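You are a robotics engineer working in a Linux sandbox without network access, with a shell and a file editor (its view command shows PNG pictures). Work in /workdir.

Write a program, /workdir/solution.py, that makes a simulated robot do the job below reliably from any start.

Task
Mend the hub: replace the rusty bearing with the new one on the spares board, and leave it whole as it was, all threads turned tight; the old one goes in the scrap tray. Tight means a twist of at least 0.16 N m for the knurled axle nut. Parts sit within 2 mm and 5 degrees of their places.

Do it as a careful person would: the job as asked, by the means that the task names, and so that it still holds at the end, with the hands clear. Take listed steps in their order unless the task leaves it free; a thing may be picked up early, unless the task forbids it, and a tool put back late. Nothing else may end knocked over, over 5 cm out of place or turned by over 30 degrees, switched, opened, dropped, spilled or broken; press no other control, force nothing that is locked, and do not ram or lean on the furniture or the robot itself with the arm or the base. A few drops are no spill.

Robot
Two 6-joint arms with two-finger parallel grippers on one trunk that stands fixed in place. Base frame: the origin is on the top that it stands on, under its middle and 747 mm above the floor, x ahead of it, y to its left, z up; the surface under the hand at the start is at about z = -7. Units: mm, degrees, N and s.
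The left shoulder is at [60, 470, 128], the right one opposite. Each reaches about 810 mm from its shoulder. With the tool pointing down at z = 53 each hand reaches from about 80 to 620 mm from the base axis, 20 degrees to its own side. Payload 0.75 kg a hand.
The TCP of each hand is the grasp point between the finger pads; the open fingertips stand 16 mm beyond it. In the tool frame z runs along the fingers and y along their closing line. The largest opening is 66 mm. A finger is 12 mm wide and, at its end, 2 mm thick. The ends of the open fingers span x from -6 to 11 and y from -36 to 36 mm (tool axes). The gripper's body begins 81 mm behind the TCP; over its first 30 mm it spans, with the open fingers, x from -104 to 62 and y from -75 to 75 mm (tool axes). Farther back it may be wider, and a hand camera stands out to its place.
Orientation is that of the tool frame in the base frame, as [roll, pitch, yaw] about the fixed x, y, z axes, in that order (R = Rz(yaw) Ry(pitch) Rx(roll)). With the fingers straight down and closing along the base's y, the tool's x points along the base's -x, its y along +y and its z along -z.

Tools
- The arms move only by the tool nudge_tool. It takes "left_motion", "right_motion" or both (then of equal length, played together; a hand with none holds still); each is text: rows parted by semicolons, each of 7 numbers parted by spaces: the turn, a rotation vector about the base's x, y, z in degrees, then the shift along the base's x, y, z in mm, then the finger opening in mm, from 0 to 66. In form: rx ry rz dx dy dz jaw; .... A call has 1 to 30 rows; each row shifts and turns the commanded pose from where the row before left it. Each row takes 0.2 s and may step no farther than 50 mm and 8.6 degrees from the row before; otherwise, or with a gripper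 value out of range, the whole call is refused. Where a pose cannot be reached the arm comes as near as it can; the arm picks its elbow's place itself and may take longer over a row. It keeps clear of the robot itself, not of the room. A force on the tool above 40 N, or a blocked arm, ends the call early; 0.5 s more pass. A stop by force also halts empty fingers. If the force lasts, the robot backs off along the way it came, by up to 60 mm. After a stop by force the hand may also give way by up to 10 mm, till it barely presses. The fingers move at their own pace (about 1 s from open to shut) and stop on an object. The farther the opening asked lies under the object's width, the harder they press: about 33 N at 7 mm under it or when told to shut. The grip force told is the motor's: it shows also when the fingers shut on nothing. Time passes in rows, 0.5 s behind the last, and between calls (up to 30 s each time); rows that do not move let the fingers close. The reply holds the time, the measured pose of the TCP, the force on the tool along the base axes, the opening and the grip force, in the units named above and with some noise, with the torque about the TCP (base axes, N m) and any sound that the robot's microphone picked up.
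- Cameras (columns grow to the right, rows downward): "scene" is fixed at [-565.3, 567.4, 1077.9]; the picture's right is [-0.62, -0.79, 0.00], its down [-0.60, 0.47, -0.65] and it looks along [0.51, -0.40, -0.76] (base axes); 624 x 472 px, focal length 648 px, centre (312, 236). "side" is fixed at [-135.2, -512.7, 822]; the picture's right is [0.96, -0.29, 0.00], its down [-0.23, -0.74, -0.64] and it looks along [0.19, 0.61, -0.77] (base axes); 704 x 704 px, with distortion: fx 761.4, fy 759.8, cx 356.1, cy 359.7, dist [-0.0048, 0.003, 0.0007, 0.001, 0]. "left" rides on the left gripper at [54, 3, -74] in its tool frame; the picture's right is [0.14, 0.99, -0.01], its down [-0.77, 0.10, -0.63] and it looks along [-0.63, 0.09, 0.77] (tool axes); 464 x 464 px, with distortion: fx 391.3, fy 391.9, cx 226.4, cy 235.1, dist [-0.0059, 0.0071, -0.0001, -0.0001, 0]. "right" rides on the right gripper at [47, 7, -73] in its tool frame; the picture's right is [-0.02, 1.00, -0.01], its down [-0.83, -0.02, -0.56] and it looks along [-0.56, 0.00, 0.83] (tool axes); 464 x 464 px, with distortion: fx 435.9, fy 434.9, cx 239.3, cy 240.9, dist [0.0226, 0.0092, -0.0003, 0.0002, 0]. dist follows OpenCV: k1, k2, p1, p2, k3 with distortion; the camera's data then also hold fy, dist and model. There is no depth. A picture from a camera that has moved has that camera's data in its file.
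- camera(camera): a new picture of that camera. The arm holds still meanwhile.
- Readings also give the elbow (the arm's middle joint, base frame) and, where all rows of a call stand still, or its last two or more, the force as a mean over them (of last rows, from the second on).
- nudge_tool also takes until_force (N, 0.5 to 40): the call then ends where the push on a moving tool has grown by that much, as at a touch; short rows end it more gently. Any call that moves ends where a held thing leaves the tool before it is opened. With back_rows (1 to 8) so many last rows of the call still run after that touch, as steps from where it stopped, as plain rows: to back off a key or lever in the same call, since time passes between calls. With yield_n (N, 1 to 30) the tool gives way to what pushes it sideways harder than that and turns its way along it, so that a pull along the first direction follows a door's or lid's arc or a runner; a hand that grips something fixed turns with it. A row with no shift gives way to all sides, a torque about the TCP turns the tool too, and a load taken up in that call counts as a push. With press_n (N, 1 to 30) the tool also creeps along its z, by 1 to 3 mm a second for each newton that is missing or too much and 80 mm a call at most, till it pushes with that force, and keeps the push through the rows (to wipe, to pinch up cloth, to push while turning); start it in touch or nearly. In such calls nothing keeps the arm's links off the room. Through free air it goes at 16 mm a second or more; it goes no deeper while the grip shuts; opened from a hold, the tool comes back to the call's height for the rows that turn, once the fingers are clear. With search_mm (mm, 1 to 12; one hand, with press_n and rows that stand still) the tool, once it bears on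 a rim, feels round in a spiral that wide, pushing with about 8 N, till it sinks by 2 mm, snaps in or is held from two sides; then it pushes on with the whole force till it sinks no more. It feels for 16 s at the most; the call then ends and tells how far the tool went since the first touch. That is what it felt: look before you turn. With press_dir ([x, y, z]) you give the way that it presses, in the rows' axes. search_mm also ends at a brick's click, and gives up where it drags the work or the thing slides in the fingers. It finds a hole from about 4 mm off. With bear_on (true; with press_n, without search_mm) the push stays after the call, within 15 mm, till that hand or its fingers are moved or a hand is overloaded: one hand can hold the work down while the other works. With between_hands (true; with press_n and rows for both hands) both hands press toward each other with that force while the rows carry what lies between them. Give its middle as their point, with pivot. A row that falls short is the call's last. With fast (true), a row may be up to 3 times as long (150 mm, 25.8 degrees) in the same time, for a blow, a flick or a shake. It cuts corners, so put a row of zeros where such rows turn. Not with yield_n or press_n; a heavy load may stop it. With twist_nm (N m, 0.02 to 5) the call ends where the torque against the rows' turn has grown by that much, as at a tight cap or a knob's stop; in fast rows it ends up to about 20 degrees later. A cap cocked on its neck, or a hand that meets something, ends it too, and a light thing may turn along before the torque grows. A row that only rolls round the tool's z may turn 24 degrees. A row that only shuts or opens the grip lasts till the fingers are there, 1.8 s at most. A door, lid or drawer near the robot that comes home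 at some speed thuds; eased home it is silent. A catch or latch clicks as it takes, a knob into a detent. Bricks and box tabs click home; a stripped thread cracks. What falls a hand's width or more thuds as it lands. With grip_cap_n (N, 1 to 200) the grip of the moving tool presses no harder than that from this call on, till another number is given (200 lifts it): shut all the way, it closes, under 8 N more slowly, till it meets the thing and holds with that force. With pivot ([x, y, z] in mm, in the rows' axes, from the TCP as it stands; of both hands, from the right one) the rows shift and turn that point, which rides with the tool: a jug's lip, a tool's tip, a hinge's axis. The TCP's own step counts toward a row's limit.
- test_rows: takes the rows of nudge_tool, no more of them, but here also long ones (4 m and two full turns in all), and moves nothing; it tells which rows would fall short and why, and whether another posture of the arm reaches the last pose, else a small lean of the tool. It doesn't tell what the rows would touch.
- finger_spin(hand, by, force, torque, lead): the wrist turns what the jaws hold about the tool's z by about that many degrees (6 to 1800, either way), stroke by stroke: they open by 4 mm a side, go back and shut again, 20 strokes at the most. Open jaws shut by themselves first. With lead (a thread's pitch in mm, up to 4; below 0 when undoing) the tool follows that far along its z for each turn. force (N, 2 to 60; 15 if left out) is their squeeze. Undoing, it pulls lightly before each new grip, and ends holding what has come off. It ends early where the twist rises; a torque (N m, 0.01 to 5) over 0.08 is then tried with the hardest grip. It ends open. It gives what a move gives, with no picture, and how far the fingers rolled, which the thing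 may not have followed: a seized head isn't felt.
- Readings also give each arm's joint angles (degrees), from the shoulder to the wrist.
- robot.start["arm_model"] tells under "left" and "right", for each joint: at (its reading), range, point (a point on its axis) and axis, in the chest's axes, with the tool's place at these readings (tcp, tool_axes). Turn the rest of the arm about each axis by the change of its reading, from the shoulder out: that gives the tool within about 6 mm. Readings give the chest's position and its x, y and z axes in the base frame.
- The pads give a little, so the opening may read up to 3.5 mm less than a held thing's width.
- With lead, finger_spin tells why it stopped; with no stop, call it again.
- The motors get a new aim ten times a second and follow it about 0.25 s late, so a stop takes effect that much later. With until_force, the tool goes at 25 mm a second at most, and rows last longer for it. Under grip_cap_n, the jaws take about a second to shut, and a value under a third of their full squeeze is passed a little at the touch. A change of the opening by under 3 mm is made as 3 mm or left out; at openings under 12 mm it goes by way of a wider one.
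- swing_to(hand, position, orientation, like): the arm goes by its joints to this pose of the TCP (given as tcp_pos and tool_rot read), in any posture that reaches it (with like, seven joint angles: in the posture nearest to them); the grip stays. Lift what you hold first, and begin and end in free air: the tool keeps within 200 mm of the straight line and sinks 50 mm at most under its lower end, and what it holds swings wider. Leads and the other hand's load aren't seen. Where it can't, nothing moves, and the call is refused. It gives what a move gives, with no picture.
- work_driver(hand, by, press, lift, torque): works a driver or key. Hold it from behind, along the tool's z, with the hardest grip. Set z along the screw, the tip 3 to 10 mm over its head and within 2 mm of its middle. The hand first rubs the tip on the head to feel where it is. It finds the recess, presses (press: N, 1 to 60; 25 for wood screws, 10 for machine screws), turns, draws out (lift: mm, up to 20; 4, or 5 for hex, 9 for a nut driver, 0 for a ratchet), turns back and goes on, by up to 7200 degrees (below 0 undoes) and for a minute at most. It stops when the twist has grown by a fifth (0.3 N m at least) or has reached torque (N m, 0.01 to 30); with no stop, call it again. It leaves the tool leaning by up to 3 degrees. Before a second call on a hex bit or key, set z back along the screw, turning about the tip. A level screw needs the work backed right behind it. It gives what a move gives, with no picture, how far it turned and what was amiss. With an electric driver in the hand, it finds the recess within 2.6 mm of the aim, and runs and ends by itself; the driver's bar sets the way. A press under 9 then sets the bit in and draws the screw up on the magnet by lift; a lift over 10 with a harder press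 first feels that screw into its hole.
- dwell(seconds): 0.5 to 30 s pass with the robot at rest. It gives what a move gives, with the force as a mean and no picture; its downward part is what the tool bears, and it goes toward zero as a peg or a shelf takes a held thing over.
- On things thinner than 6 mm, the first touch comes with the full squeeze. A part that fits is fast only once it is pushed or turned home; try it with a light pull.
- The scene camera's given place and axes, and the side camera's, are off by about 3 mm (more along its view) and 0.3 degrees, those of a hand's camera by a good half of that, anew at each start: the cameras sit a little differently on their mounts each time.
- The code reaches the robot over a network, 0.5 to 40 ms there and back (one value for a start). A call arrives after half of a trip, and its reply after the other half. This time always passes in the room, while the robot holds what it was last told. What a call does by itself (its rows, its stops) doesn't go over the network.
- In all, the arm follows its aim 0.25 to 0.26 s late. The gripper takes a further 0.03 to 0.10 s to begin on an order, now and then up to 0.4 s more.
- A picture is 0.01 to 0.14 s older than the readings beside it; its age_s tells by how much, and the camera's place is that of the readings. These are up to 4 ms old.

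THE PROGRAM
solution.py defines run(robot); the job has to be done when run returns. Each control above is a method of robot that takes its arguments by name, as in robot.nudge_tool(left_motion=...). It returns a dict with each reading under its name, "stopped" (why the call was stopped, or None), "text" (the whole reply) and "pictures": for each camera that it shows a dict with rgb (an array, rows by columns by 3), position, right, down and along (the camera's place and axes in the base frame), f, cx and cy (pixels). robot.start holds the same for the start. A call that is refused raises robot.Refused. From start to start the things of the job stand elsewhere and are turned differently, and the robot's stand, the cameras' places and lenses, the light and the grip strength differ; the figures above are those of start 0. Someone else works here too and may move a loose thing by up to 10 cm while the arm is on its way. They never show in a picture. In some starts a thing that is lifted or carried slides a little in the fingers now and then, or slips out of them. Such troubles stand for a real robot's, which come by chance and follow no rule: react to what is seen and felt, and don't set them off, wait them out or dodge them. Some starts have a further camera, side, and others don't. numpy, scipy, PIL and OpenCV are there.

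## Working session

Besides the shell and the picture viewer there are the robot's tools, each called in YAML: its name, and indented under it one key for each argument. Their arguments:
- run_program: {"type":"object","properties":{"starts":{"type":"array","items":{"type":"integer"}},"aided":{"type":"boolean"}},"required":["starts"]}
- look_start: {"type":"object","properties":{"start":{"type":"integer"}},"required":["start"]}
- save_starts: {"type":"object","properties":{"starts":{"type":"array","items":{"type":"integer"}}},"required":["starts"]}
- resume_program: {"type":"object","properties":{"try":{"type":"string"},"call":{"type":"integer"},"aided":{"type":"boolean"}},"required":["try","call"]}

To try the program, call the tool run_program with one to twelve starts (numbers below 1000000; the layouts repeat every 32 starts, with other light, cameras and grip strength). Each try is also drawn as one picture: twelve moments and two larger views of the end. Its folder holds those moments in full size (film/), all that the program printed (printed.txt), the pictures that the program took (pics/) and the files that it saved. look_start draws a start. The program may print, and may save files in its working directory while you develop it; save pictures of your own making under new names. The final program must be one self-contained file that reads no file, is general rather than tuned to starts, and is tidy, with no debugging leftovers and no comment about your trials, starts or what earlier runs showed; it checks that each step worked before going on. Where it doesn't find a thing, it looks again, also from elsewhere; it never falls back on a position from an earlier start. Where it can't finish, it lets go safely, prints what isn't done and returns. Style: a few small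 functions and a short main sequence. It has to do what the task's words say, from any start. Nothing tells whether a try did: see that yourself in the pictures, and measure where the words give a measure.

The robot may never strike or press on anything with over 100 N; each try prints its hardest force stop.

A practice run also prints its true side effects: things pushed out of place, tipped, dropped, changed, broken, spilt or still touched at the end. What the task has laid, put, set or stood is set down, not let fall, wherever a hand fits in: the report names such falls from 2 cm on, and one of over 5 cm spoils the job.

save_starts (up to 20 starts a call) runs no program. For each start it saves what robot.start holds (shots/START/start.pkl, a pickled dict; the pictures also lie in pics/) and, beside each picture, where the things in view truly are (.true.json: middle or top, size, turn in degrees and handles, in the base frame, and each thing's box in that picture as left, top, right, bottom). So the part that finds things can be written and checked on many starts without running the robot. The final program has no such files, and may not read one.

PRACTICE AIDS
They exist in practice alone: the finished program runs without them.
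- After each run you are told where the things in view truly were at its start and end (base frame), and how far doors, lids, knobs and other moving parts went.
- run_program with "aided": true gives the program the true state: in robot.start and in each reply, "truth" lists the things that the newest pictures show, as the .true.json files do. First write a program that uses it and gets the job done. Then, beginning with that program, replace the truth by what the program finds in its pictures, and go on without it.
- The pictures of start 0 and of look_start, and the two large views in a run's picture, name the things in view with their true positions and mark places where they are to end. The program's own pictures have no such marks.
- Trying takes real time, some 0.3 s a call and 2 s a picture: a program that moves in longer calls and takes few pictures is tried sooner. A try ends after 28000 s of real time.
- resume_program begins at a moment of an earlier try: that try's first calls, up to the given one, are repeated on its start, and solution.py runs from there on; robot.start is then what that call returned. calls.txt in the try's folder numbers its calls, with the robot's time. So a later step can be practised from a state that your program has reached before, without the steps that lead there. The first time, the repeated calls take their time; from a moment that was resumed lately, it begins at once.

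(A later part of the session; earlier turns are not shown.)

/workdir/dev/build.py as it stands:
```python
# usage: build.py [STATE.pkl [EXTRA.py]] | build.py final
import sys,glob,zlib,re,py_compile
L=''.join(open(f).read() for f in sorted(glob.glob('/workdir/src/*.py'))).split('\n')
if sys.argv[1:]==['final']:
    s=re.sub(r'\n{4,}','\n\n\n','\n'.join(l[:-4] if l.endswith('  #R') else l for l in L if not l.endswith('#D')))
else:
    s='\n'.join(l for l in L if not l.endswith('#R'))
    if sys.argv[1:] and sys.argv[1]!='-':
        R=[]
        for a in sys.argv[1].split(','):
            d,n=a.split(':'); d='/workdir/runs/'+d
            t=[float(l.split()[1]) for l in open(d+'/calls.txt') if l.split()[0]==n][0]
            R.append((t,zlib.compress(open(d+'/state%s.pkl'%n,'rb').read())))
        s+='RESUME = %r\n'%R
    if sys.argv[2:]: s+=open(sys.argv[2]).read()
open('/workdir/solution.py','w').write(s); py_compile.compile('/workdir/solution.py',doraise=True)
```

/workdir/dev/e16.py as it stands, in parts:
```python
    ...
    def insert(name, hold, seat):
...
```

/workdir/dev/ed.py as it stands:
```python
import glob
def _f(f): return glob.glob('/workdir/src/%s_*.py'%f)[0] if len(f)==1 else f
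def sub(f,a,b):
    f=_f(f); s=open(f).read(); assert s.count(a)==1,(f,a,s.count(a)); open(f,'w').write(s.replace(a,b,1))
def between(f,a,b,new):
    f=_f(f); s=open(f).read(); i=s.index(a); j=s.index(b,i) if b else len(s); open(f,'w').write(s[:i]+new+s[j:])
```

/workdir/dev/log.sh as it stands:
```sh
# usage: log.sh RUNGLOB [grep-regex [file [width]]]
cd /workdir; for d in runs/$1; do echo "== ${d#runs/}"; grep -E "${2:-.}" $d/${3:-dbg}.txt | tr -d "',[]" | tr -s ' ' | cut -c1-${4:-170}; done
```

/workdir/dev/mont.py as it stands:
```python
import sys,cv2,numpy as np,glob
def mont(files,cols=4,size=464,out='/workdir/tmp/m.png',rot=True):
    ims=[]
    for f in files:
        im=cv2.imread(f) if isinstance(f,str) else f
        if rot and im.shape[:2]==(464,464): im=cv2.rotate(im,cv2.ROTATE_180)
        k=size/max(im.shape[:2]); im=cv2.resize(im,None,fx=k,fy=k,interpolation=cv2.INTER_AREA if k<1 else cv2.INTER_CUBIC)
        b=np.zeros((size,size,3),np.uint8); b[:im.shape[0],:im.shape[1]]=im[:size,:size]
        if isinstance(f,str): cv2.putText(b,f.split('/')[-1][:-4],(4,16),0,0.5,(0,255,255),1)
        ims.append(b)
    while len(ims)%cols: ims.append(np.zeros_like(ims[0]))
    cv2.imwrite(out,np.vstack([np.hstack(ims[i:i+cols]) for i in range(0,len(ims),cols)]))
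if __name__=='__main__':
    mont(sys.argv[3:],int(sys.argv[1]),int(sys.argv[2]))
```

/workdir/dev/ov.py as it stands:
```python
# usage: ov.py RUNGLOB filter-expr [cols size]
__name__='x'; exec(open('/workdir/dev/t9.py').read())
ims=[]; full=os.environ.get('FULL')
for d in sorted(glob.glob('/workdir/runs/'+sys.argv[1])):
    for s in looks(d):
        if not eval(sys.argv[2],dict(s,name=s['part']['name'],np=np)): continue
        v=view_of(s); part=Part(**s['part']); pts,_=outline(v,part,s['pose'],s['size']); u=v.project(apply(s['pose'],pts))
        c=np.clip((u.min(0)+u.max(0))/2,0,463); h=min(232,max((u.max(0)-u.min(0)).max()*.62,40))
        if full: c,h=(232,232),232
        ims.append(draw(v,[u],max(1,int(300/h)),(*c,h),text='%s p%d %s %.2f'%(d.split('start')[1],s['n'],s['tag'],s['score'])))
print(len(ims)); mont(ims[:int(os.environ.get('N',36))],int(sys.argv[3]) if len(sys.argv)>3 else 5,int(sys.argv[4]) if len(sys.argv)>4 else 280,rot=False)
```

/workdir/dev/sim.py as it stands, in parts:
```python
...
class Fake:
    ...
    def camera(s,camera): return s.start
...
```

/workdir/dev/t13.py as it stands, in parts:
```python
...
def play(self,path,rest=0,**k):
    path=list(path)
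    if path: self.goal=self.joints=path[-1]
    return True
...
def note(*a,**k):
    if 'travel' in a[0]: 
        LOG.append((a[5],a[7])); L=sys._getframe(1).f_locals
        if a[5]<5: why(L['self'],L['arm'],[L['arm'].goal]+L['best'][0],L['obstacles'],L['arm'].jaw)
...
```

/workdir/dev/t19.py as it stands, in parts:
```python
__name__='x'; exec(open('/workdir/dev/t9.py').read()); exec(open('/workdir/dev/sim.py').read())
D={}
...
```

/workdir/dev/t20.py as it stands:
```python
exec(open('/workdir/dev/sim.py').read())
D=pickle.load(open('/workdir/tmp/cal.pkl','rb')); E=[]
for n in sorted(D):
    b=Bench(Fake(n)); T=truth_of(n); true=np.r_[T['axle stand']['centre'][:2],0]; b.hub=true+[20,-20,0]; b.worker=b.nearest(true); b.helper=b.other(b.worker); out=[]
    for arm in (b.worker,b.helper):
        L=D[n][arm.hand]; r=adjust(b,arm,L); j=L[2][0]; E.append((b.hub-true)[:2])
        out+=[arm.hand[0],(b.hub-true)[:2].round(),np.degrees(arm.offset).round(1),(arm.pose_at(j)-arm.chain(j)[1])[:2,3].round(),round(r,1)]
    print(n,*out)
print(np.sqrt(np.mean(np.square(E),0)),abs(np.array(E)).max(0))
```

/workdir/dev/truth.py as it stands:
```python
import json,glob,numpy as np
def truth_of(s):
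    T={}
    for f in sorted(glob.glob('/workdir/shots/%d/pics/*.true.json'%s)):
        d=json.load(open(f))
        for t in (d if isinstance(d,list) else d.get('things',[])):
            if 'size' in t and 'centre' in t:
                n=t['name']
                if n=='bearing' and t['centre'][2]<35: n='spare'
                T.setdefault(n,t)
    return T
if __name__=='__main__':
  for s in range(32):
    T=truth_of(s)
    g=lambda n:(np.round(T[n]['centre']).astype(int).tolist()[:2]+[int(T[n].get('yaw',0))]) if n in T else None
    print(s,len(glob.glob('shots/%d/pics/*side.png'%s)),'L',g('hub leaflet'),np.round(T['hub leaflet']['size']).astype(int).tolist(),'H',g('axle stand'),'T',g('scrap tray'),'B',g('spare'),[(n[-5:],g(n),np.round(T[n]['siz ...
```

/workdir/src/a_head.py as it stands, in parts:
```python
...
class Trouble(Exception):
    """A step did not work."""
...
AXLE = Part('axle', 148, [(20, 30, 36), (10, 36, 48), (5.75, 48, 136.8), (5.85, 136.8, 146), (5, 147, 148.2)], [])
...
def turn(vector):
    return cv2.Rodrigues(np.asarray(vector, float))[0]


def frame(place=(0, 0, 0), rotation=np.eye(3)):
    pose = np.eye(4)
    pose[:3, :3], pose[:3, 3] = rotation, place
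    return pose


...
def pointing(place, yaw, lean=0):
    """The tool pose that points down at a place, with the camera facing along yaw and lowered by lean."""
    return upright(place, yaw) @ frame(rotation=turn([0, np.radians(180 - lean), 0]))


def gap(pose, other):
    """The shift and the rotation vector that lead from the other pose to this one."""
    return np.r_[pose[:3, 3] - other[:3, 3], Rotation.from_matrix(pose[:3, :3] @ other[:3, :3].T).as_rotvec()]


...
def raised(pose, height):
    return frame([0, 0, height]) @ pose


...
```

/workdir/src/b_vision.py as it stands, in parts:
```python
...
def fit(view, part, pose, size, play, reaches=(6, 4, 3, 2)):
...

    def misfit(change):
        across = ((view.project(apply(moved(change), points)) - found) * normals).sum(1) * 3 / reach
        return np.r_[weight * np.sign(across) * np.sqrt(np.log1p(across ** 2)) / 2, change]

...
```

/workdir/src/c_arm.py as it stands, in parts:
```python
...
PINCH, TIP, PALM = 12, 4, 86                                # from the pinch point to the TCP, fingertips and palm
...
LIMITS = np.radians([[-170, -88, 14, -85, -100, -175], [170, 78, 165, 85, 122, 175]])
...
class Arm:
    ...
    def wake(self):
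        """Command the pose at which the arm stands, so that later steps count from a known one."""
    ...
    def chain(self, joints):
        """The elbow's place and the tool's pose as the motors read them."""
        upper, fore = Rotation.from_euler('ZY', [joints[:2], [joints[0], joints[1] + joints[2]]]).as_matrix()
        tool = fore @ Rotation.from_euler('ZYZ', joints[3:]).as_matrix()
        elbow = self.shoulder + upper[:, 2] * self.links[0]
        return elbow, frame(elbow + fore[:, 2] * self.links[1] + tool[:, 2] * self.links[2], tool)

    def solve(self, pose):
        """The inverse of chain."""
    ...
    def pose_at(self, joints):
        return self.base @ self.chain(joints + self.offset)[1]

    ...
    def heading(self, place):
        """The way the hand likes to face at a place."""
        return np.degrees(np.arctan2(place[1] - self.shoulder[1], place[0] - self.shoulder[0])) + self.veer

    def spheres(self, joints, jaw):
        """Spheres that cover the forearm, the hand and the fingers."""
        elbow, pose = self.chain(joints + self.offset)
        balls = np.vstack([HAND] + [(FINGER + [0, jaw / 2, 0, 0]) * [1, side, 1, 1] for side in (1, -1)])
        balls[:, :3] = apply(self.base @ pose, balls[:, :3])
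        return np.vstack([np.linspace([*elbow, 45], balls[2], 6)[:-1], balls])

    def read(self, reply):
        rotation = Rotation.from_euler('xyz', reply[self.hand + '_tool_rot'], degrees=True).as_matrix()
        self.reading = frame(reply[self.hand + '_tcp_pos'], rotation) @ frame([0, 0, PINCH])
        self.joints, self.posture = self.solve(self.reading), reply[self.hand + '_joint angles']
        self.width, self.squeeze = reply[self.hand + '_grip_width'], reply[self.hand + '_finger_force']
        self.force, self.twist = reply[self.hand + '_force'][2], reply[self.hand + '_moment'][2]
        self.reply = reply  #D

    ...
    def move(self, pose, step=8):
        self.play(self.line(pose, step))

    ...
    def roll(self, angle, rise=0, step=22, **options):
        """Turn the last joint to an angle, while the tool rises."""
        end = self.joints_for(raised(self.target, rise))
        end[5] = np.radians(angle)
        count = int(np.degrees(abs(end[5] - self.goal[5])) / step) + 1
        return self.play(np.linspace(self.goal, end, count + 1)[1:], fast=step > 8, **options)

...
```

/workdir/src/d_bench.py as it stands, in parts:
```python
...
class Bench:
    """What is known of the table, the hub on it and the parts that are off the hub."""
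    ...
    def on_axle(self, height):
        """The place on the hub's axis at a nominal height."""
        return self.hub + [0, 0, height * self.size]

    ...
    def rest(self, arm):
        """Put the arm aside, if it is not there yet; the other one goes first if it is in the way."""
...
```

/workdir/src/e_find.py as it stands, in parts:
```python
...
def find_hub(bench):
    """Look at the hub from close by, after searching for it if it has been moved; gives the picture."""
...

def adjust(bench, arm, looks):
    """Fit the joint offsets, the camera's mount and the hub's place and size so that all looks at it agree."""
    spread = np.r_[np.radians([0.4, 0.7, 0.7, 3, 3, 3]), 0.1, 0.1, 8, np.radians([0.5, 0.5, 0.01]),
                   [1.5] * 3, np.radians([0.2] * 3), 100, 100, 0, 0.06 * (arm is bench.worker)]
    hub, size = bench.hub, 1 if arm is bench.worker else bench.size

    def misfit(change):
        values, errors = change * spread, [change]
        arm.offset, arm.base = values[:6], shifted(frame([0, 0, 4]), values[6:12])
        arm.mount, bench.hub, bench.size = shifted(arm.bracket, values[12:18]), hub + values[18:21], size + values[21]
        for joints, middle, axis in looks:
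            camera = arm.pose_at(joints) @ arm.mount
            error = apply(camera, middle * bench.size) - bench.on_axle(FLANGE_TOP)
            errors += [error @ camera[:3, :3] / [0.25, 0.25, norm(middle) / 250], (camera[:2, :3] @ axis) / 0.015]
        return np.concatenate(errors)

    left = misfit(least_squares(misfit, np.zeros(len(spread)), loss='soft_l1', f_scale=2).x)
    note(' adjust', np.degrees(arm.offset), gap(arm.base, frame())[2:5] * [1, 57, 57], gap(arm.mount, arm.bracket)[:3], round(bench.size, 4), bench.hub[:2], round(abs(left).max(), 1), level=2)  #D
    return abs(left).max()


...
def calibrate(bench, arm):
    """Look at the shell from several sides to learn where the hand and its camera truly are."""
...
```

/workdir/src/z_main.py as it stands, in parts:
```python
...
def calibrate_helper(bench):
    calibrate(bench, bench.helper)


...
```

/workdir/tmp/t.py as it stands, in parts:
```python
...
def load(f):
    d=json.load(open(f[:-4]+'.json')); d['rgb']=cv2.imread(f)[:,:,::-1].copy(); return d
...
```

```bash
cd /workdir && cat > tmp/e5.py <<'E'
import sys; sys.path.insert(0,'dev')
from ed import *
between('e','def adjust','    def misfit','''def adjust(bench, arm, looks):
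    """Fit the joint offsets, the camera's mount and the hub's place and size so that all looks at it agree."""
    first = arm is bench.worker
    spread = np.r_[np.radians([3, 0.7, 0.7, 3, 3, 3]), 0, 5 * (not first), 8, np.radians([0.5, 0.5, 0]),
                   [1.5] * 3, np.radians([0.2] * 3), np.multiply([100, 100, 0, 0.06], first)]
    hub, size = bench.hub, 1 if first else bench.size

''')
sub('e',"""            errors += [error @ camera[:3, :3] / [0.25, 0.25, norm(middle) / 250], (camera[:2, :3] @ axis) / 0.015]""",
"""            errors += [error @ camera[:3, :3] / [0.25, 0.25, norm(middle) / 250], (camera[:2, :3] @ axis) / 0.015,
                       (arm.pose_at(joints) - arm.chain(joints)[1])[:1, 3] / 12]""")
sub('z','''    calibrate(bench, bench.helper)
''','''    """Bring the helper's calibration in line with the worker's, by way of the hub that both see."""
    find_hub(bench)
    before = bench.hub
    calibrate(bench, bench.helper)
    find_hub(bench)
    if norm(bench.hub - before) > 5:
        raise Trouble('the hub has been moved')
''')
E
python3 tmp/e5.py; python3 dev/t20.py | tr -s ' ' | cut -c1-130 | sed -n '1,5p;13p;$p'
bash dev/log.sh '040_start17' '.' all 230 | sed -n '/STEP mount new/,$p' | grep -v "TROUB" | sed -n 1,22p | sed 's/out of reach approached as far as the arm can//'
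python3 dev/ov.py '040_start[125]*' 'tag=="loose" and name.endswith("bearing") and (abs(pose[:2,2]).max()>.1 or score<.6)' 7 200
```

```text
0 r [15. 3.] [-0.1 -0. -0.4 1.2 -3.7 -3.9] [-0. 16.] 1.3 l [15. 3.] [ 2. -0. -0.2 1.4 2.1 -2.4] [20. 9.] 2.2
1 l [-3. -1.] [ 0.1 0.2 0.1 -0.3 1.1 0. ] [-0. 4.] 1.2 r [-3. -1.] [-0.4 -0. 0.1 2.9 -0.9 -1.1] [-6. 1.] 1.0
2 r [6. 2.] [-1.5 -0.2 -0.4 3.1 -0.5 -2.1] [-1. 4.] 1.1 l [6. 2.] [-0.1 0.1 0.1 2.8 0.6 -0.8] [9. 4.] 1.0
3 r [-3. 4.] [-1.8 -0.4 -0.1 3.8 2.9 -0.7] [ -1. -11.] 1.3 l [-3. 4.] [-1.5 0.1 0.1 1.7 -1.2 -0.6] [-3. -1.] 1.4
4 r [11. 3.] [-1.2 0.2 -0.1 2.6 -2.6 0. ] [-1. 11.] 1.3 l [11. 3.] [ 1.7 -0.2 -0.4 0. 2.5 -2.2] [17. 11.] 1.5
22 r [ 0. -2.] [ 2.5 -0. -0.1 -4. -2.4 -3.8] [ 1. 10.] 1.3 l [ 0. -2.] [ 0.6 -0. 0.2 0.1 1.4 3.9] [4. 4.] 1.3
[5.1 2.2] [14.5 4.1]
323/450 STEP mount new bearing (axle st 67 -149 70 0) (bearing 181 -376 11 29) (rusty b 183 155 8 0)
323/450 travel left 330.1 410. 317.9 -12. -2. 73. -3. 109. 3. room 26 ends 26 18
324/455 travel right 222.89 -388.28 70.35 27. -16. 134. 0. 63. -130. room 16 ends 16 25
326/461 see loose new bearing 176.19 -375.69 -3.58 0. -0. 0.75 scores 0.75 p44
326/461 travel right 189.47 -364.92 50.51 39. 0. 127. 0. 73. -0. room 16 ends 16 21
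328/467 see loose new bearing 184.69 -378.2 -0.36 -0. -0. 0.85 scores 0.85 p45
334/474 creep 1 12.1/6 8.2/5 5.5/5 3.9/7 3.4/13 aim 0.4 0.58 0.41 trim -0.1 -0.2 0.2 -0.1 -0.1 0.1
341/481 STEP mount new bearing (axle st 67 -149 70 0) (bearing 179 -374 10 25) (rusty b 183 155 8 0)
341/481 travel right 224.36 -408.42 58.76 8. -8. 131. 12. 67. -140. room 32 ends 38 20
343/486 see loose new bearing 179.2 -372.52 5.85 12.1 -21.4 0.87 scores 0.66 0.77 0.77 0.68 0.27 0.13 0.37 p46
343/486 travel right 197.99 -402.53 50.38 -13. 2. 135. 29. 76. -155. room 6 ends 6 7
344/490 ! right "right hand : row 5 (row 5: the arm would meet the robots body; short by 3.0 mm and 3.0 degrees)" 205.5 -407.97 49.95 0.8 0.4 3.8
351/496 STEP mount new bearing (axle st 67 -149 70 0) (bearing 67 -149 50 0) (bearing 179 -374 10 25) (rusty b 183 155 8 0)
351/496 travel right 220.35 -400.69 64.97 11. -9. 131. 12. 69. -139. room 31 ends 31 5
353/498 see loose new bearing 178.25 -372.16 4.98 13.7 -21.4 0.89 scores 0.67 0.78 0.79 0.72 0.3 0.16 0.42 p47
353/498 travel right 191.94 -393.45 56.17 -1. -11. 138. 24. 70. 35. room 13 ends 13 33
354/506 ! right "right hand : row 29 (row 29: the arm would meet the robots body; short by 1.0 mm and 5.0 degrees)" 194.18 -396.09 56.45 5.6 -0.8 -2.0
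361/513 STEP mount new bearing (axle st 67 -149 70 0) (bearing 67 -149 50 0) (bearing 179 -374 10 25) (rusty b 183 155 8 0)
361/513 travel right 210.93 -409.84 64.1 6. -13. 135. 14. 68. -130. room 23 ends 28 26
363/519 see loose new bearing 176.21 -369.85 3.96 19.4 -25.6 0.93 scores 0.69 0.79 0.83 0.6 0.26 0.13 0.3 p48
363/519 travel right 195.53 -395.4 51.24 -5. -2. 135. 26. 73. 27. room 22 ends 27 30
364/523 ! right "right hand : row 7 (row 7: the arm would meet the robots body; short by 1.0 mm and 5.0 degrees)" 206.28 -407.94 60.71 0.5 0.8 3.4
44
```

View /workdir/tmp/m.png

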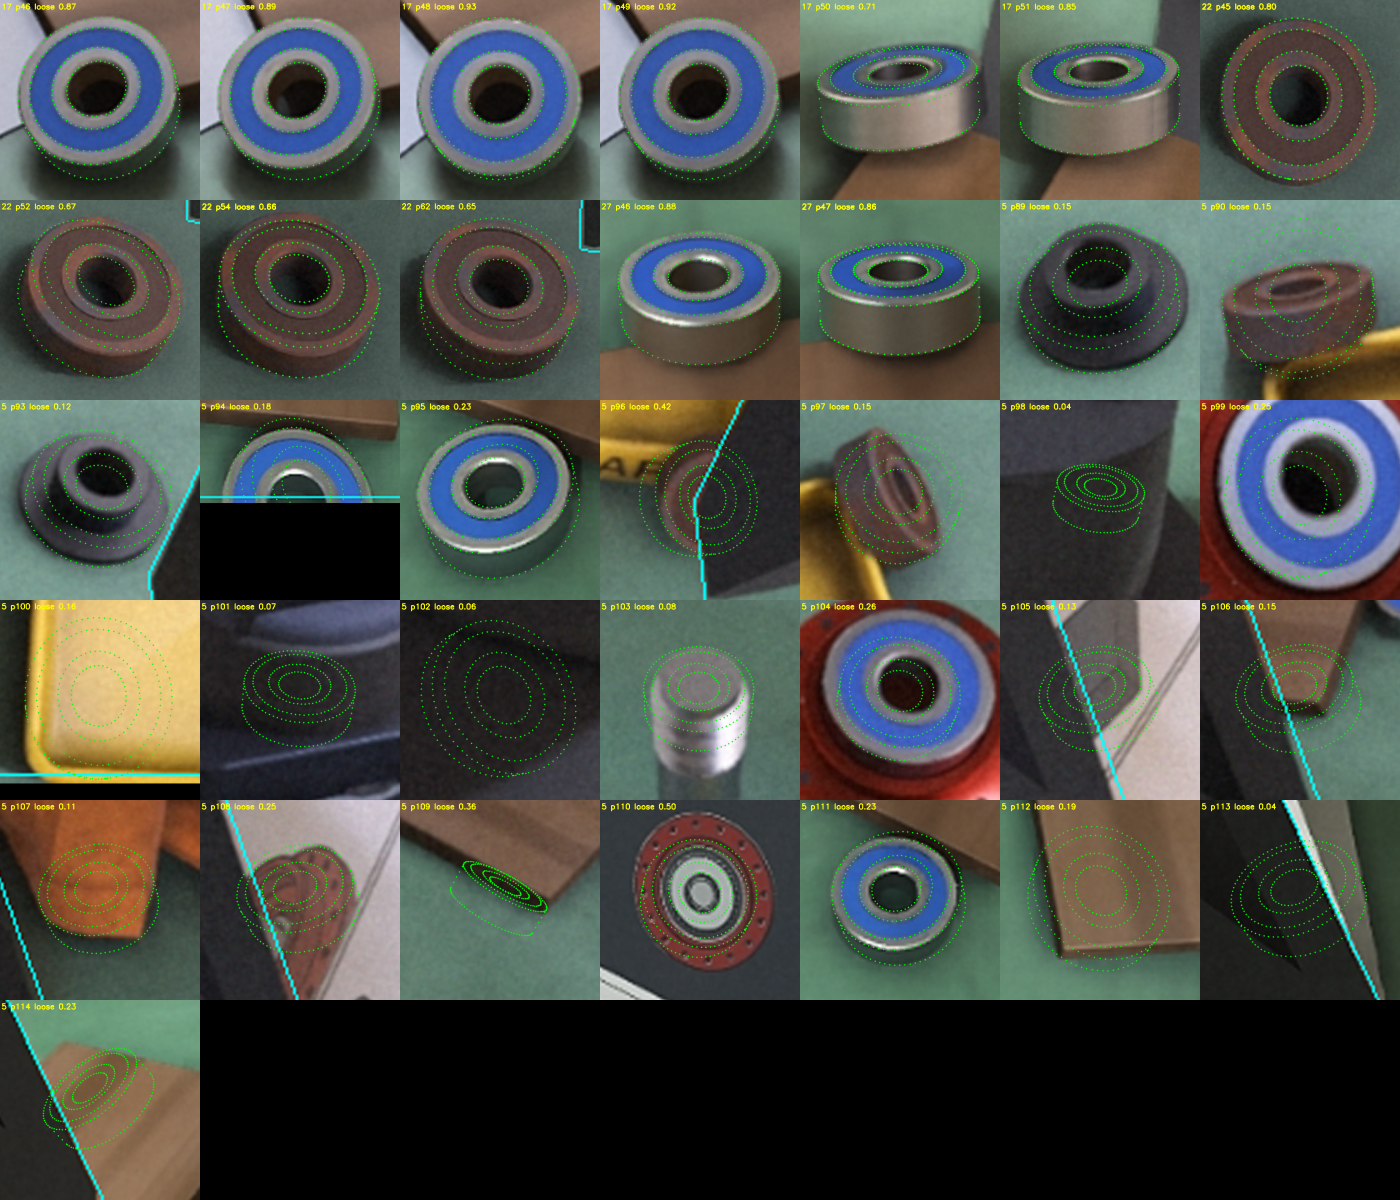

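```bash
cd /workdir && for n in 22 4 24; do bash dev/log.sh "040_start$n" '.' all 200 | grep -B7 -A1 "left the tool" | grep -v "see hub\|TROUB\|see axle" | sed 's/the commanded pose is now the measured one//'; echo; done;  bash dev/log.sh "040_start5" '.' all 160 | sed -n '/STEP remove rusty/,/thud/p' | tail -32 | cut -c1-120
```

```text
151/226 nut 11.1 157.89 -33.3 -0.21 -0.72 5.85 24.4 12.9 (axle st 139 -29 65 0) (knurled 139 -29 141 0)
159/236 creep -1 4.0/9 3.4/2 3.0/2 3.3/5 3.5/4 3.4/6 3.4/11 aim -3.3 0.37 0.27 trim 0.3 -1.4 1.7 -0.1 -1.7 0.6
159/236 pull left 3.4
170/248 creep 1 12.2/2 4.0/3 2.2/3 1.2/4 1.2/3 -1.3/3 aim 2.9 0.03 1.83 trim 0.4 -1.5 1.7 -0. -1.3 0.6
172/250 nut 12.2 158.26 -33.21 -3.41 -1.02 7.92 24.3 12.8 (axle st 140 -29 65 0) (knurled 140 -29 143 0)
173/252 ! right stopped in row 5 (right hand): the held thing left the tool;  143.3 -24.99 158.75 -1.4 -1.8 -1.4

956/1182 creep 1 16.4/6 11.9/6 7.0/6 5.3/5 3.6/3 2.9/5 0.6/4 0.5/5 -0.6/5 aim -9.6 3.46 -0.91 trim 1.7 0.9 -1. -0.2 0.2 1.7
958/1184 nut 4.4 129.74 -161.72 2.51 -1.46 6.38 27.6 19.6 (axle st 124 -169 74 1) (knurled 124 -170 151 1)
974/1211 creep 1 29.3/4 21.0/5 17.6/5 13.1/6 9.0/5 6.1/6 2.7/5 1.3/6 0.7/6 0.2/5 aim -10.5 3.41 0. trim 1.7 0.8 -0.9 -0.3 0.2 1.7
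976/1213 nut 1.2 129.52 -162.69 1.94 -1.99 8.28 27.6 20.0 (axle st 125 -170 75 1) (knurled 125 -171 150 1)
977/1218 ! right stopped in row 19 (right hand): the held thing left the tool;  144.84 -173. 160.36 -0.3 1.6 1.6

271/361 travel right 71.35 -168.96 189. 88. 0. 96. 2. 85. 4. room 45 ends 45 3
273/363 travel right 75.12 -142.94 189.03 87. 5. 91. 2. 85. 3. room 41 ends 41 4
286/378 creep 1 37.8/6 27.9/6 18.6/6 12.6/6 7.8/6 5.1/5 3.9/4 2.3/6 0.8/5 -0.2/5 aim -2.1 0.26 -0.08 trim 0.3 0.2 -0.3 -0.1 0.1 0.7
288/380 grasp hub shell 39.1 33.5 f -0.6 -0.56 -0.29 61.61
289/380 see hand hub shell 74.63 -143.58 53.38 0.3 0.3 0.87 scores 0.87 0.79 0.52 0.48 slid 0.89 0.71 0.15 -0.32 0.39 -0. free 0.91 0.75 0.14 -0.36 0.41 -0. p39
294/388 ! right stopped in row 3 (right hand): the held thing left the tool;  75.09 -144.68 146.4 0.5 -0.1 0.2

569/877 travel right 188.1 -234.88 156.84 62. -5. 107. -1. 76. 74. room 30 ends 31 7
571/881 see loose rusty bearing 335.22 -160.38 8.42 0. -0. 0.04 scores 0.04 -0.06 -0.09 -0.09 -0.06 -0.03 -0.03 p113
571/881 travel right -104.72 -352.83 129.83 149. -6. 114. -5. 83. 165. room 28 ends 29 18
573/888 see loose rusty bearing 91.8 -309.01 -11.86 3.5 20.2 0.23 scores 0.1 0.03 0.03 0.11 0.13 0.03 0.04 p114
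573/888 travel right 208.35 -441.64 156.84 11. -29. 124. -1. 83. -137. room 27 ends 27 51
576/902 see loose rusty bearing 87.21 -358.72 14.28 -32.3 28.3 0.53 scores 0.19 0.06 0.07 0.06 0.08 0.43 0.07 p115
576/902 travel right 203.23 -443.67 156.84 11. -31. 124. -1. 84. -33. room 27 ends 27 19
578/909 see loose rusty bearing 144.98 -513.85 11.84 0. 0. 0.0 scores 0. -0.1 -0.1 -0.1 -0.1 -0.1 -0.1 p116
578/909 TROUBLE the rusty bearing is not to be seen | remove:1357 scrap:1002 fetch:978 find:765
582/913 STEP remove rusty bearing (axle st 154 44 75 0) (bearing 12 -276 3 0) (bearing 240 297 65 0) (rusty b 22 172 14 
582/913 travel right 330. -409.9 317.8 13. -2. 72. -1. 107. 3. room 26 ends 26 12
583/916 travel left -42.57 243.63 72.19 -115. -2. 122. 3. 59. -7. room 39 ends 41 26
585/922 see loose rusty bearing -49.26 164.26 0.4 0. 0. 0.08 scores 0.08 0.04 -0.02 0.04 0.03 0.01 -0.02 p117
585/922 travel left -107.2 272.33 161.04 -130. -7. 108. 3. 78. -87. room 29 ends 29 13
587/928 see loose rusty bearing 31.34 148.84 -18.23 -13.9 16.9 0.73 scores 0.54 0.09 0.07 0.44 0.6 0.63 0.61 p118
587/928 travel left 17.63 165.58 34.06 -111. 7. 125. 34. 40. -107. room -20 ends -20 13
589/933 see loose rusty bearing 26.04 158.12 -6.37 -20.6 10.4 0.47 scores 0.35 0.14 0.03 0.17 0.28 0.37 0.34 p119
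589/933 TROUBLE the rusty bearing is no longer where it was | remove:1357 scrap:1002 fetch:984 pick_up:931
596/942 STEP remove rusty bearing (axle st 154 44 75 0) (bearing 12 -276 3 0) (bearing 240 297 65 0) (rusty b 22 172 14 
596/942 travel left -0.78 148.35 53.96 -101. 14. 108. 3. 57. -107. room 16 ends 16 10
598/945 see loose rusty bearing 22.24 174.67 -12.89 0. 0. 0.54 scores 0.54 0.47 0.41 0.32 0.33 0.51 0.53 p120
598/945 travel left 22.25 174.71 43.7 -97. 10. 115. 3. 54. -52. room -13 ends -13 11
600/950 see loose rusty bearing 19.2 155.58 -27.46 0. 0. 0.33 scores 0.33 0.15 0.17 0.28 0.26 0.29 0.23 p121
600/950 TROUBLE the rusty bearing is no longer where it was | remove:1357 scrap:1002 fetch:984 pick_up:931
607/958 STEP remove rusty bearing (axle st 154 44 75 0) (bearing 12 -276 3 0) (bearing 240 297 65 0) (rusty b 22 172 14 
607/958 travel left -9.69 178.2 59.3 -104. 8. 113. 3. 57. -103. room 22 ends 22 11
609/962 see loose rusty bearing 13.28 169.61 5.27 0. 0.1 0.64 scores 0.64 0.44 0.3 0.41 0.45 0.56 0.54 p122
609/962 travel left 13.29 169.69 61.86 -99. 9. 112. 3. 58. 23. room 22 ends 26 23
611/970 see loose rusty bearing 8.91 165.93 -5.01 -0. 0. 0.09 scores 0.09 -0.06 -0.01 -0.04 -0.02 0.03 0. p123
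611/970 TROUBLE the rusty bearing is no longer where it was | remove:1357 scrap:1002 fetch:984 pick_up:931
618/978 travel left 330. 410.1 317.8 -13. -2. 73. 3. 108. -7. room 42 ends 42 23
621/984 END (axle st 154 44 75 0) (bearing 12 -276 3 0) (spacer 256 105 27 0) (hub she 240 297 31 0) (bearing 240 297 65
```

```bash
cd /workdir && bash dev/log.sh "040_start4" 'creep|nut [0-9]|STEP|enter|pull left' all 260 | sed -n '/STEP mount axle/,$p' | sed -E 's/creep (-?1) (\S+) .* (\S+ \S+ aim)/creep \1 \2 .. \3/' | cut -c1-130 | head -42;  bash dev/log.sh "040_start22" 'creep|nut [0-9-]|STEP|enter|pull left' all 260 | sed -n '/STEP remove axle/,/STEP remove dust/p' | sed -E 's/creep (-?1) (\S+) .* (\S+ \S+ aim)/creep \1 \2 .. \3/' | cut -c1-130 | head -22
```

```text
809/986 STEP mount axle nut (axle st 128 -162 73 0) (knurled 226 -68 0 0)
822/1002 creep 1 15.2/6 .. 0.4/4 0.1/4 aim -2.0 -1.18 1.5 trim 1. 0.5 -0.9 0.6 0. 1.2
824/1003 grasp axle nut 27.6 32.8 f 0.4 -0.45 6.91 5.99
834/1016 creep 1 9.7/5 .. 1.9/5 0.2/5 aim -2.7 1.55 -0.53 trim 1.6 0.8 -0.9 0.2 0.2 1.7
841/1022 creep 1 11.0/6 .. 4.2/7 4.2/12 aim 1.3 -0.37 0.06 trim 1.4 0.6 -0.7 0.6 -0.2 1.6
841/1022 enter axle nut 0 left 4.2 0.02 0.37
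844/1027 creep -1 3.9/7 3.9/12 aim 4.7 -0.02 -0.02 trim 1.5 0.6 -0.6 0.4 -0.1 1.7
844/1027 pull left 3.9
863/1053 creep 1 25.4/5 .. 1.0/5 0.1/5 aim -2.7 1.01 -0.28 trim 1.7 0.9 -0.9 -0.4 0.2 1.7
865/1055 nut 12.6 132.87 -158.28 0.74 0.03 6.81 26.9 18.8 (axle st 127 -163 74 0) (knurled 127 -164 160 0)
878/1072 creep 1 17.4/6 .. 0.6/6 -1.3/5 aim -5.0 1.59 -0.11 trim 1.7 1. -1.1 -0.3 0.2 1.7
880/1074 nut 10.6 131.87 -158.25 0.18 -0.71 4.93 27.6 21.6 (axle st 127 -164 74 0) (knurled 127 -164 159 0)
892/1091 creep 1 16.2/5 .. 0.6/4 -0.2/5 aim -3.7 1.6 0. trim 1.7 0.8 -0.9 -0.2 0.1 1.7
894/1094 nut 9.1 131.77 -158.58 0.14 -0.6 6.43 27.6 20.4 (axle st 127 -164 74 1) (knurled 127 -165 157 1)
908/1113 creep 1 14.5/4 .. 0.8/5 -0.8/5 aim -6.1 2.73 -0.56 trim 1.7 1. -1. -0.1 0.3 1.7
910/1115 nut 8.2 132. -158.59 1.29 -0.53 5.8 27.8 27.0 (axle st 127 -164 74 0) (knurled 127 -164 155 0)
923/1133 creep 1 17.6/3 .. 0.8/5 -0.1/6 aim -6.0 1.99 -0.87 trim 1.7 0.9 -1. -0.1 0.4 1.7
925/1135 nut 5.9 130.17 -161.08 2.57 -0.94 6.45 27.6 19.9 (axle st 125 -167 74 1) (knurled 125 -168 154 1)
939/1154 creep 1 21.8/4 .. 0.6/5 -1.4/5 aim -7.9 0.96 -0.66 trim 1.7 1.1 -1.1 -0.2 0.4 1.7
941/1155 nut 4.1 129.57 -162. 1.31 -0.63 4.84 27.8 24.8 (axle st 125 -167 74 1) (knurled 125 -168 152 1)
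956/1182 creep 1 16.4/6 .. 0.5/5 -0.6/5 aim -9.6 3.46 -0.91 trim 1.7 0.9 -1. -0.2 0.2 1.7
958/1184 nut 4.4 129.74 -161.72 2.51 -1.46 6.38 27.6 19.6 (axle st 124 -169 74 1) (knurled 124 -170 151 1)
974/1211 creep 1 29.3/4 .. 0.7/6 0.2/5 aim -10.5 3.41 0. trim 1.7 0.8 -0.9 -0.3 0.2 1.7
976/1213 nut 1.2 129.52 -162.69 1.94 -1.99 8.28 27.6 20.0 (axle st 125 -170 75 1) (knurled 125 -171 150 1)
981/1220 STEP mount axle nut (axle st 125 -168 73 0) (knurled 125 -168 148 0)
999/1241 creep 1 34.1/5 .. 0.6/6 -1.0/4 aim -0.5 -0.13 -0.17 trim -0.1 0. -0. -0.1 -0.1 0. 
1001/1242 nut 1.1 129.46 -162.74 0.01 -0.49 5.27 27.6 19.9 (axle st 125 -168 73 0) (knurled 125 -168 148 0)
1016/1265 mounted axle nut 0.0628478071211589 (axle st 125 -168 73 0) (knurled 125 -168 148 0)
66/120 STEP remove axle nut (axle st 139 -29 65 0) (knurled 139 -29 135 0)
81/137 creep 1 27.2/4 .. 2.2/4 -0.7/4 aim 2.7 -0.17 0.37 trim -0. -0.1 0.1 -0.1 -0.3 0.1
83/138 nut 5.3 157.68 -33.23 -0.44 -0.21 5.77 25.1 15.7 (axle st 139 -29 65 0) (knurled 139 -29 135 0)
100/161 creep 1 10.0/3 .. 0.6/5 -1.1/5 aim 0.3 -0.1 -0.11 trim 0.2 -0.1 0.2 0. -0. 0.4
102/163 nut 5.2 157.62 -34.12 0.37 -0.55 5.44 24.4 12.5 (axle st 139 -29 65 0) (knurled 139 -29 137 0)
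113/179 creep 1 6.7/1 .. 0.7/3 -0.5/4 aim 1.4 -0.17 -0.37 trim 0.1 -0.5 0.8 -0. -0.5 0.4
115/180 nut 6.5 157.4 -34.09 0.54 -0.86 6. 24.7 13.1 (axle st 139 -29 65 0) (knurled 139 -29 138 0)
124/194 creep 1 7.6/4 .. 0.6/3 -0.5/4 aim 3.8 0.93 0.05 trim 0.3 -0.7 1.1 -0.1 -0.7 0.4
126/197 nut 8.4 157.43 -33.78 -1.37 -0.92 9.53 24.4 12.8 (axle st 139 -29 65 0) (knurled 139 -29 140 0)
139/212 creep -1 4.0/-0 .. 3.7/8 2.6/15 aim -5.0 0.33 0.33 trim 0.2 -1.2 1.7 -0.3 -1.7 0.5
139/212 pull left 2.6
149/223 creep 1 10.3/2 .. 1.0/3 0.2/3 aim 4.9 -0.82 0.25 trim 0.3 -1.1 1.7 0. -1. 0.5
151/226 nut 11.1 157.89 -33.3 -0.21 -0.72 5.85 24.4 12.9 (axle st 139 -29 65 0) (knurled 139 -29 141 0)
159/236 creep -1 4.0/9 .. 3.4/6 3.4/11 aim -3.3 0.37 0.27 trim 0.3 -1.4 1.7 -0.1 -1.7 0.6
159/236 pull left 3.4
170/248 creep 1 12.2/2 .. 1.2/3 -1.3/3 aim 2.9 0.03 1.83 trim 0.4 -1.5 1.7 -0. -1.3 0.6
172/250 nut 12.2 158.26 -33.21 -3.41 -1.02 7.92 24.3 12.8 (axle st 140 -29 65 0) (knurled 140 -29 143 0)
177/255 STEP remove axle nut (axle st 140 -29 65 0) (knurled 140 -29 143 0)
192/275 creep 1 18.4/1 .. 1.2/5 -1.0/5 aim 0.6 -0.31 -0.2 trim 0.1 -0.2 0.3 0.2 -0.4 -0.2
194/277 nut 12.4 158.11 -33.25 0.78 -0.54 4.08 24.7 12.2 (axle st 140 -29 65 0) (knurled 140 -29 143 0)
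206/292 creep -1 2.8/-0 .. 0.9/7 -0.7/6 aim -0.7 -0.29 0.29 trim -0.1 -0.1 0.1 0.1 -0. -0. 
206/292 pull left -0.7
```

```bash
cd /workdir && ls runs/040_start22/ | grep state; cat > tmp/x4.py <<'E'

def experiment(bench, steps):
    arm = bench.worker
    place = bench.on_axle(AXLE.height) + [0, 0, 40]
    P = pointing(place, arm.heading(place))
    def show(tag):
        arm.move(raised(arm.target, 8)); arm.move(raised(arm.target, -8), 3)
        note(tag, gap(arm.pose, arm.target) * [1, 1, 1, 57, 57, 57], np.degrees(arm.joints - arm.goal), [l for l in arm.reply['text'].split('\n') if 'allow' in l][:1])
    arm.move(P); arm.wake(); arm.move(P); arm.roll(160); show('start')
    for k in range(3):
        arm.roll(-160, rise=2); T = arm.reply['text']; arm.roll(160, rise=-2); show('fast')
    note([l for l in T.split('\n') if not l.startswith(('left_', 'right_', 'chest'))])
    for k in range(3):
        arm.roll(-160, rise=2); arm.roll(160, rise=13); arm.move(raised(arm.target, -15)); show('fast13')
    for k in range(3):
        arm.roll(-160, rise=2, step=7); arm.roll(160, rise=-2, step=7); show('slow')
    for k in range(3):
        for j in (20, 45):
            arm.jaw = j; arm.play([]); arm.play([], rest=1)
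        show('jaw')
    for k in range(3):
        for j in range(12): arm.move(raised(arm.target, -1), 3)
        arm.move(raised(arm.target, 12)); show('small')
    raise SystemExit
E
python3 dev/build.py 040_start22:66 tmp/x4.py
```

```text
state2.pkl
state231.pkl
state24.pkl
state281.pkl
state283.pkl
state37.pkl
state66.pkl
```

resume_program:
  try: "040_start22"
  call: 66

```text
start 22: the program ran to its end; ended at 327 s after 114 calls; force stops 0; side effects: none; picture: runs/041_start22/film.png
truly, at the start (base frame, mm): axle stand middle [139.0, -29.0, 65.0], turned -69.0 degrees; hub shell middle [139.0, -29.0, 76.0], turned -69.0 degrees; bearing middle [108.0, -203.0, 5.0], turned -136.0 degrees; dust cap middle [139.0, -29.0, 120.0], turned -69.0 degrees; knurled axle nut middle [139.0, -29.0, 135.0], turned 154.0 degrees; rusty bearing middle [139.0, -29.0, 109.0], turned -69.0 degrees; scrap tray top [10.0, 292.0, -3.0], turned 87.0 degrees; hub leaflet middle [407.0, 96.0, 125.0], turned -73.0 degrees; spares board middle [129.0, -226.0, -3.0], turned -103.0 degrees
truly, at the end (base frame, mm): axle stand middle [139.0, -29.0, 65.0], turned -69.0 degrees; hub shell middle [139.0, -29.0, 76.0], turned -69.0 degrees; bearing middle [108.0, -203.0, 5.0], turned -136.0 degrees; dust cap middle [139.0, -29.0, 120.0], turned -69.0 degrees; knurled axle nut middle [139.0, -29.0, 135.0], turned 154.0 degrees; rusty bearing middle [139.0, -29.0, 109.0], turned -69.0 degrees; scrap tray top [10.0, 292.0, -3.0], turned 87.0 degrees; spares board middle [129.0, -226.0, -3.0], turned -103.0 degrees; hub leaflet middle [407.0, 96.0, 125.0], turned -73.0 degrees; orange t-shirt middle [291.0, 549.0, 25.0], its own corners (two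 of the hem, then the upper outer ends) [[259.0, 629.0, -6.0], [293.0, 558.0, -6.0], [205.0, 481.0, -6.0], [352.0, 620.0, -6.0]], the middle of its top edge [283.0, 455.0, -5.0], 21% lying open; scrap tray middle [10.0, 292.0, 3.0], turned -93.0 degrees
```

```bash
cd /workdir && bash dev/log.sh '041_*' '.' dbg 330
```

```text
== 041_start22
72/127 start 0.39 -0.87 1.28 0.01 -0.08 -0.17 -0.03 -0.19 0.04 -0.08 0.12 0.13 "right joints allow a turn about the tools z of: 10.0 -330.0"
76/138 fast 0.28 -1.08 -0.33 -0.1 -0.1 0.04 -0.01 -0.15 0.29 -0.12 -0.06 -0.05 "right joints allow a turn about the tools z of: 10.0 -330.0"
80/147 fast 0.08 -0.96 0.98 0.01 -0.08 -0.06 0. -0.22 0.14 -0.08 0.05 0.07 "right joints allow a turn about the tools z of: 10.0 -330.0"
84/158 fast -0.11 -0.75 1.78 0.01 -0.08 -0.08 0.03 -0.19 -0.06 -0.08 0.22 0.11 "right joints allow a turn about the tools z of: 10.0 -330.0"
84/158 time_s: 151.2 "right joints allow a turn about the tools z of: 330.0 -10.0"
89/169 fast13 0.41 -0.55 1.21 0.02 -0.18 -0.06 0.02 -0.15 -0.01 -0.17 0.1 0.08 "right joints allow a turn about the tools z of: 10.0 -330.0"
94/180 fast13 0.51 -0.32 0.04 0.13 -0.27 0.07 0.04 -0.19 0.27 -0.24 -0.27 -0.02 "right joints allow a turn about the tools z of: 10.0 -330.0"
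99/191 fast13 0.78 -0.05 2.17 0.27 0.05 0.04 -0.15 -0.18 -0.14 0.11 0.07 -0.19 "right joints allow a turn about the tools z of: 10.0 -330.0"
105/214 slow 0.88 -0.5 1.25 -0.01 0.01 -0.08 -0.13 -0.06 -0.16 0.01 0.23 -0.05 "right joints allow a turn about the tools z of: 10.0 -330.0"
111/238 slow 0.97 -0.1 0.24 -0.01 0.01 -0.07 -0.13 0.03 -0.1 0.01 0.08 -0.06 "right joints allow a turn about the tools z of: 10.0 -330.0"
117/262 slow 1.52 0.1 0.99 -0.07 -0.19 -0.28 -0.09 0.1 -0.35 -0.2 0.27 0.19 "right joints allow a turn about the tools z of: 10.0 -330.0"
123/269 jaw 1.19 0.31 0.37 0.01 -0.08 -0.17 -0.1 0.1 -0.21 -0.08 0.09 0.07 "right joints allow a turn about the tools z of: 10.0 -330.0"
129/275 jaw 1.06 -0.24 -0.77 -0.2 -0.01 -0.17 -0.12 0.16 -0.09 -0.05 0.13 0.06 "right joints allow a turn about the tools z of: 10.0 -330.0"
135/282 jaw 1.61 0.2 0.59 -0.08 -0.19 -0.17 -0.1 0.14 -0.32 -0.21 0.21 0.08 "right joints allow a turn about the tools z of: 10.0 -330.0"
150/297 small 1.69 -0.16 -0.45 -0.3 -0.13 -0.08 -0.13 0.25 -0.29 -0.19 0.3 -0.05 "right joints allow a turn about the tools z of: 10.0 -330.0"
165/312 small 1.39 -0.12 0.26 -0.1 -0.1 -0.07 -0.12 0.1 -0.19 -0.12 0.17 -0.05 "right joints allow a turn about the tools z of: 10.0 -330.0"
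180/327 small 0.58 0.23 0.28 0.01 -0.08 -0.06 -0.03 0.05 -0.13 -0.08 0.05 0.04 "right joints allow a turn about the tools z of: 10.0 -330.0"
```

```bash
cd /workdir && cat > tmp/x5.py <<'E'

def experiment(bench, steps):
    rng = np.random.default_rng(1); out = []
    for arm in bench.arms: bench.rest(arm)
    for arm in bench.arms:
        arm.wake(); side = np.sign(arm.shoulder[1]); n = 0; tcp = frame([0, 0, -PINCH])
        while n < 450:
            h = -side * rng.uniform(0, 140); r = rng.uniform(110, 290)
            place = arm.shoulder * [1, 1, 0] + [r * np.cos(np.radians(h)), r * np.sin(np.radians(h)), rng.choice([15, 15, 40, 70, 120, 200])]
            pose = frame(place, turn([*rng.normal(0, .3, 2) * rng.integers(2), 0])) @ pointing([0, 0, 0], rng.uniform(-180, 180))
            j = arm.solve(pose)
            if (j < LIMITS[0]).any() or (j > LIMITS[1]).any(): continue
            s = gap(pose @ tcp, arm.aim @ tcp); n += 1
            path = [arm.aim] + [arm.chain(arm.goal + (j - arm.goal) * t)[1] for t in (.25, .5, .75, 1)]
            rows = ';'.join(' '.join('%.3f' % v for v in [*np.degrees(s[3:]), *s[:3], 50]) for s in (gap(b @ tcp, a @ tcp) for a, b in zip(path, path[1:])))
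            try: t = bench.robot.test_rows(**{arm.hand + '_motion': rows})['text']
            except bench.robot.Refused as e: t = 'REF ' + str(e)
            out.append((arm.hand, j, t))
    pickle.dump(out, open('probe.pkl', 'wb'))
    raise SystemExit
E
python3 dev/build.py 040_start22:66 tmp/x5.py
```

```text
(no output)
```

resume_program:
  try: "040_start22"
  call: 66

```text
start 22: the program ran to its end; ended at 155 s after 903 calls; force stops 0; side effects: none; picture: runs/042_start22/film.png
truly, at the start (base frame, mm): axle stand middle [139.0, -29.0, 65.0], turned -69.0 degrees; hub shell middle [139.0, -29.0, 76.0], turned -69.0 degrees; bearing middle [108.0, -203.0, 5.0], turned -136.0 degrees; dust cap middle [139.0, -29.0, 120.0], turned -69.0 degrees; knurled axle nut middle [139.0, -29.0, 135.0], turned 154.0 degrees; rusty bearing middle [139.0, -29.0, 109.0], turned -69.0 degrees; scrap tray top [10.0, 292.0, -3.0], turned 87.0 degrees; hub leaflet middle [407.0, 96.0, 125.0], turned -73.0 degrees; spares board middle [129.0, -226.0, -3.0], turned -103.0 degrees
truly, at the end (base frame, mm): axle stand middle [139.0, -29.0, 65.0], turned -69.0 degrees; hub shell middle [139.0, -29.0, 76.0], turned -69.0 degrees; bearing middle [108.0, -203.0, 5.0], turned -136.0 degrees; dust cap middle [139.0, -29.0, 120.0], turned -69.0 degrees; knurled axle nut middle [139.0, -29.0, 135.0], turned 154.0 degrees; rusty bearing middle [139.0, -29.0, 109.0], turned -69.0 degrees; scrap tray top [10.0, 292.0, -3.0], turned 87.0 degrees; orange t-shirt middle [291.0, 549.0, 25.0], its own corners (two of the hem, then the upper outer ends) [[259.0, 629.0, -6.0], [293.0, 558.0, -6.0], [205.0, 481.0, -6.0], [352.0, 620.0, -6.0]], the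 middle of its top edge [283.0, 455.0, -5.0], 21% lying open; hub leaflet middle [407.0, 96.0, 125.0], turned -73.0 degrees; spares board middle [129.0, -226.0, -3.0], turned -103.0 degrees
```

```bash
cd /workdir && python3 - <<'E'
import pickle,re,collections
o=pickle.load(open('runs/042_start22/probe.pkl','rb'))
c=collections.Counter(re.sub(r'-?\d+\.\d+|left|right','',t)[:230] for _,_,t in o)
for k,v in c.most_common(9): print(v,repr(k))
E
```

```text
717 'every row is in reach'
104 " hand would fall short: row 4 (row 4: the arm would meet the robot's body; short by  mm and  degrees; no clear posture reaches the last pose from here)"
77 " hand would fall short: row 4 (row 4: the arm would meet the robot's body; short by  mm and  degrees; no clear posture reaches the last pose from here; it does with the tool turned by [, , ] degrees about the base axes)"
1 " hand would fall short: row 4 (row 4: the arm would meet the robot's body; short by  mm and  degrees; another posture of the arm reaches the last pose)"
1 " hand would fall short: row 3, 4 (row 3: the arm would meet the robot's body; short by  mm and  degrees; no clear posture reaches the last pose from here)"
```

```bash
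cd /workdir && cat > dev/t21.py <<'E'
exec(open('/workdir/dev/sim.py').read())
o=pickle.load(open('runs/042_start22/probe.pkl','rb')); b=Bench(Fake(22))
bad=np.array(['meet' in t for _,_,t in o]); B=[];U=[];S=[]
for h,j,t in o:
    a=b.arms[h=='right']; a.base=frame(); B.append(a.spheres(j,50)); U.append(a.chain(j)[0]); S.append(a.shoulder)
B,U,S=map(np.array,(B,U,S))
def rooms(p):
    H=B[:,5:13].copy(); H[:,:,3]+=np.array([p[5],p[6],p[7],p[8],p[8],p[9],p[10],p[10]])
    H=np.concatenate([H,B[:,13:]],1)
    obs=[np.c_[S[:,:2],np.full(len(S),z),np.full(len(S),r)] for z,r in ((50,p[0]),(128,p[1]))]+[np.c_[S+(U-S)*t,np.full(len(S),r)] for t,r in ((.2,p[2]),(.4,p[3]),(.6,p[3]))]
    obs=np.stack(obs,1); return norm(H[:,:,None,:3]-obs[:,None,:,:3],axis=3)-H[:,:,None,3]-obs[:,None,:,3]
def rep(p):
    R=rooms(p); r=R.min((1,2)); print(np.round(p),'bad',np.percentile(r[bad],[50,90,97,100]),'ok',np.percentile(r[~bad],[0,1,3,10]),'lost',(r[~bad]<r[bad].max()).sum()); return R,r
R,r=rep(np.array([80,80,-99,-99,0,0,0,0,0,0,0.]))
w=norm(B[:,7,:2]-S[:,:2],axis=1); print('wrist',np.percentile(w[bad],[10,50,90,100]),np.percentile(w[~bad],[0,1,5]))
for k in np.argsort(-np.where(bad,r,-99))[:14]: print(o[k][0][0],np.degrees(o[k][1]).round(),round(r[k]),np.unravel_index(R[k].argmin(),R[k].shape)[0],round(w[k]),(B[k,-1,:3]-S[k]*[1,1,0]).round())
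E
python3 dev/t21.py
```

```text
[ 80.  80. -99. -99.   0.   0.   0.   0.   0.   0.   0.] bad [-13.8  14.8  23.6  36.2] ok [-41.5 -18.4  -5.9  14.3] lost 171
wrist [ 74.2 136.3 180.2 225.1] [ 21.   85.2 122.5]
r [168.  -8. 136. -30.  71. 165.] 36 4 194 [-112.  103.   65.]
l [-108.   -4.  139.   10.   57.   25.] 35 12 189 [ -33. -128.   18.]
r [149.   2. 137. -23.  60.   9.] 34 5 206 [-81. 161.  27.]
r [-29.   8. 144.  71.  46.  77.] 29 7 185 [245.  45.  29.]
l [-134.  -10.  149.   44.   29. -155.] 29 3 143 [-103. -221.   30.]
l [-55.   5. 134.   2.  66.  98.] 25 14 225 [ 71. -87.  30.]
l [-60.   8. 142. -43.  61. 168.] 22 4 192 [ -39. -146.   12.]
r [ 89.   5. 136. -17.  66. -50.] 20 3 214 [ 74. 146.  12.]
r [120. -13. 144.   0.  48.  41.] 19 4 157 [-51. 131.  19.]
l [-120.  -11.  143.    0.   48.  131.] 19 7 165 [ -58. -134.   19.]
r [144. -10. 144. -15.  42. 150.] 19 7 163 [-124.  110.   14.]
l [-139.   -7.  137.   18.   63.  -97.] 19 3 191 [ -94. -159.   38.]
l [ -1. -12. 146. -13.  34. 109.] 18 4 152 [173. -23.  12.]
l [-16. -14. 145.   0.  49.  24.] 17 5 153 [129. -64.  19.]
```

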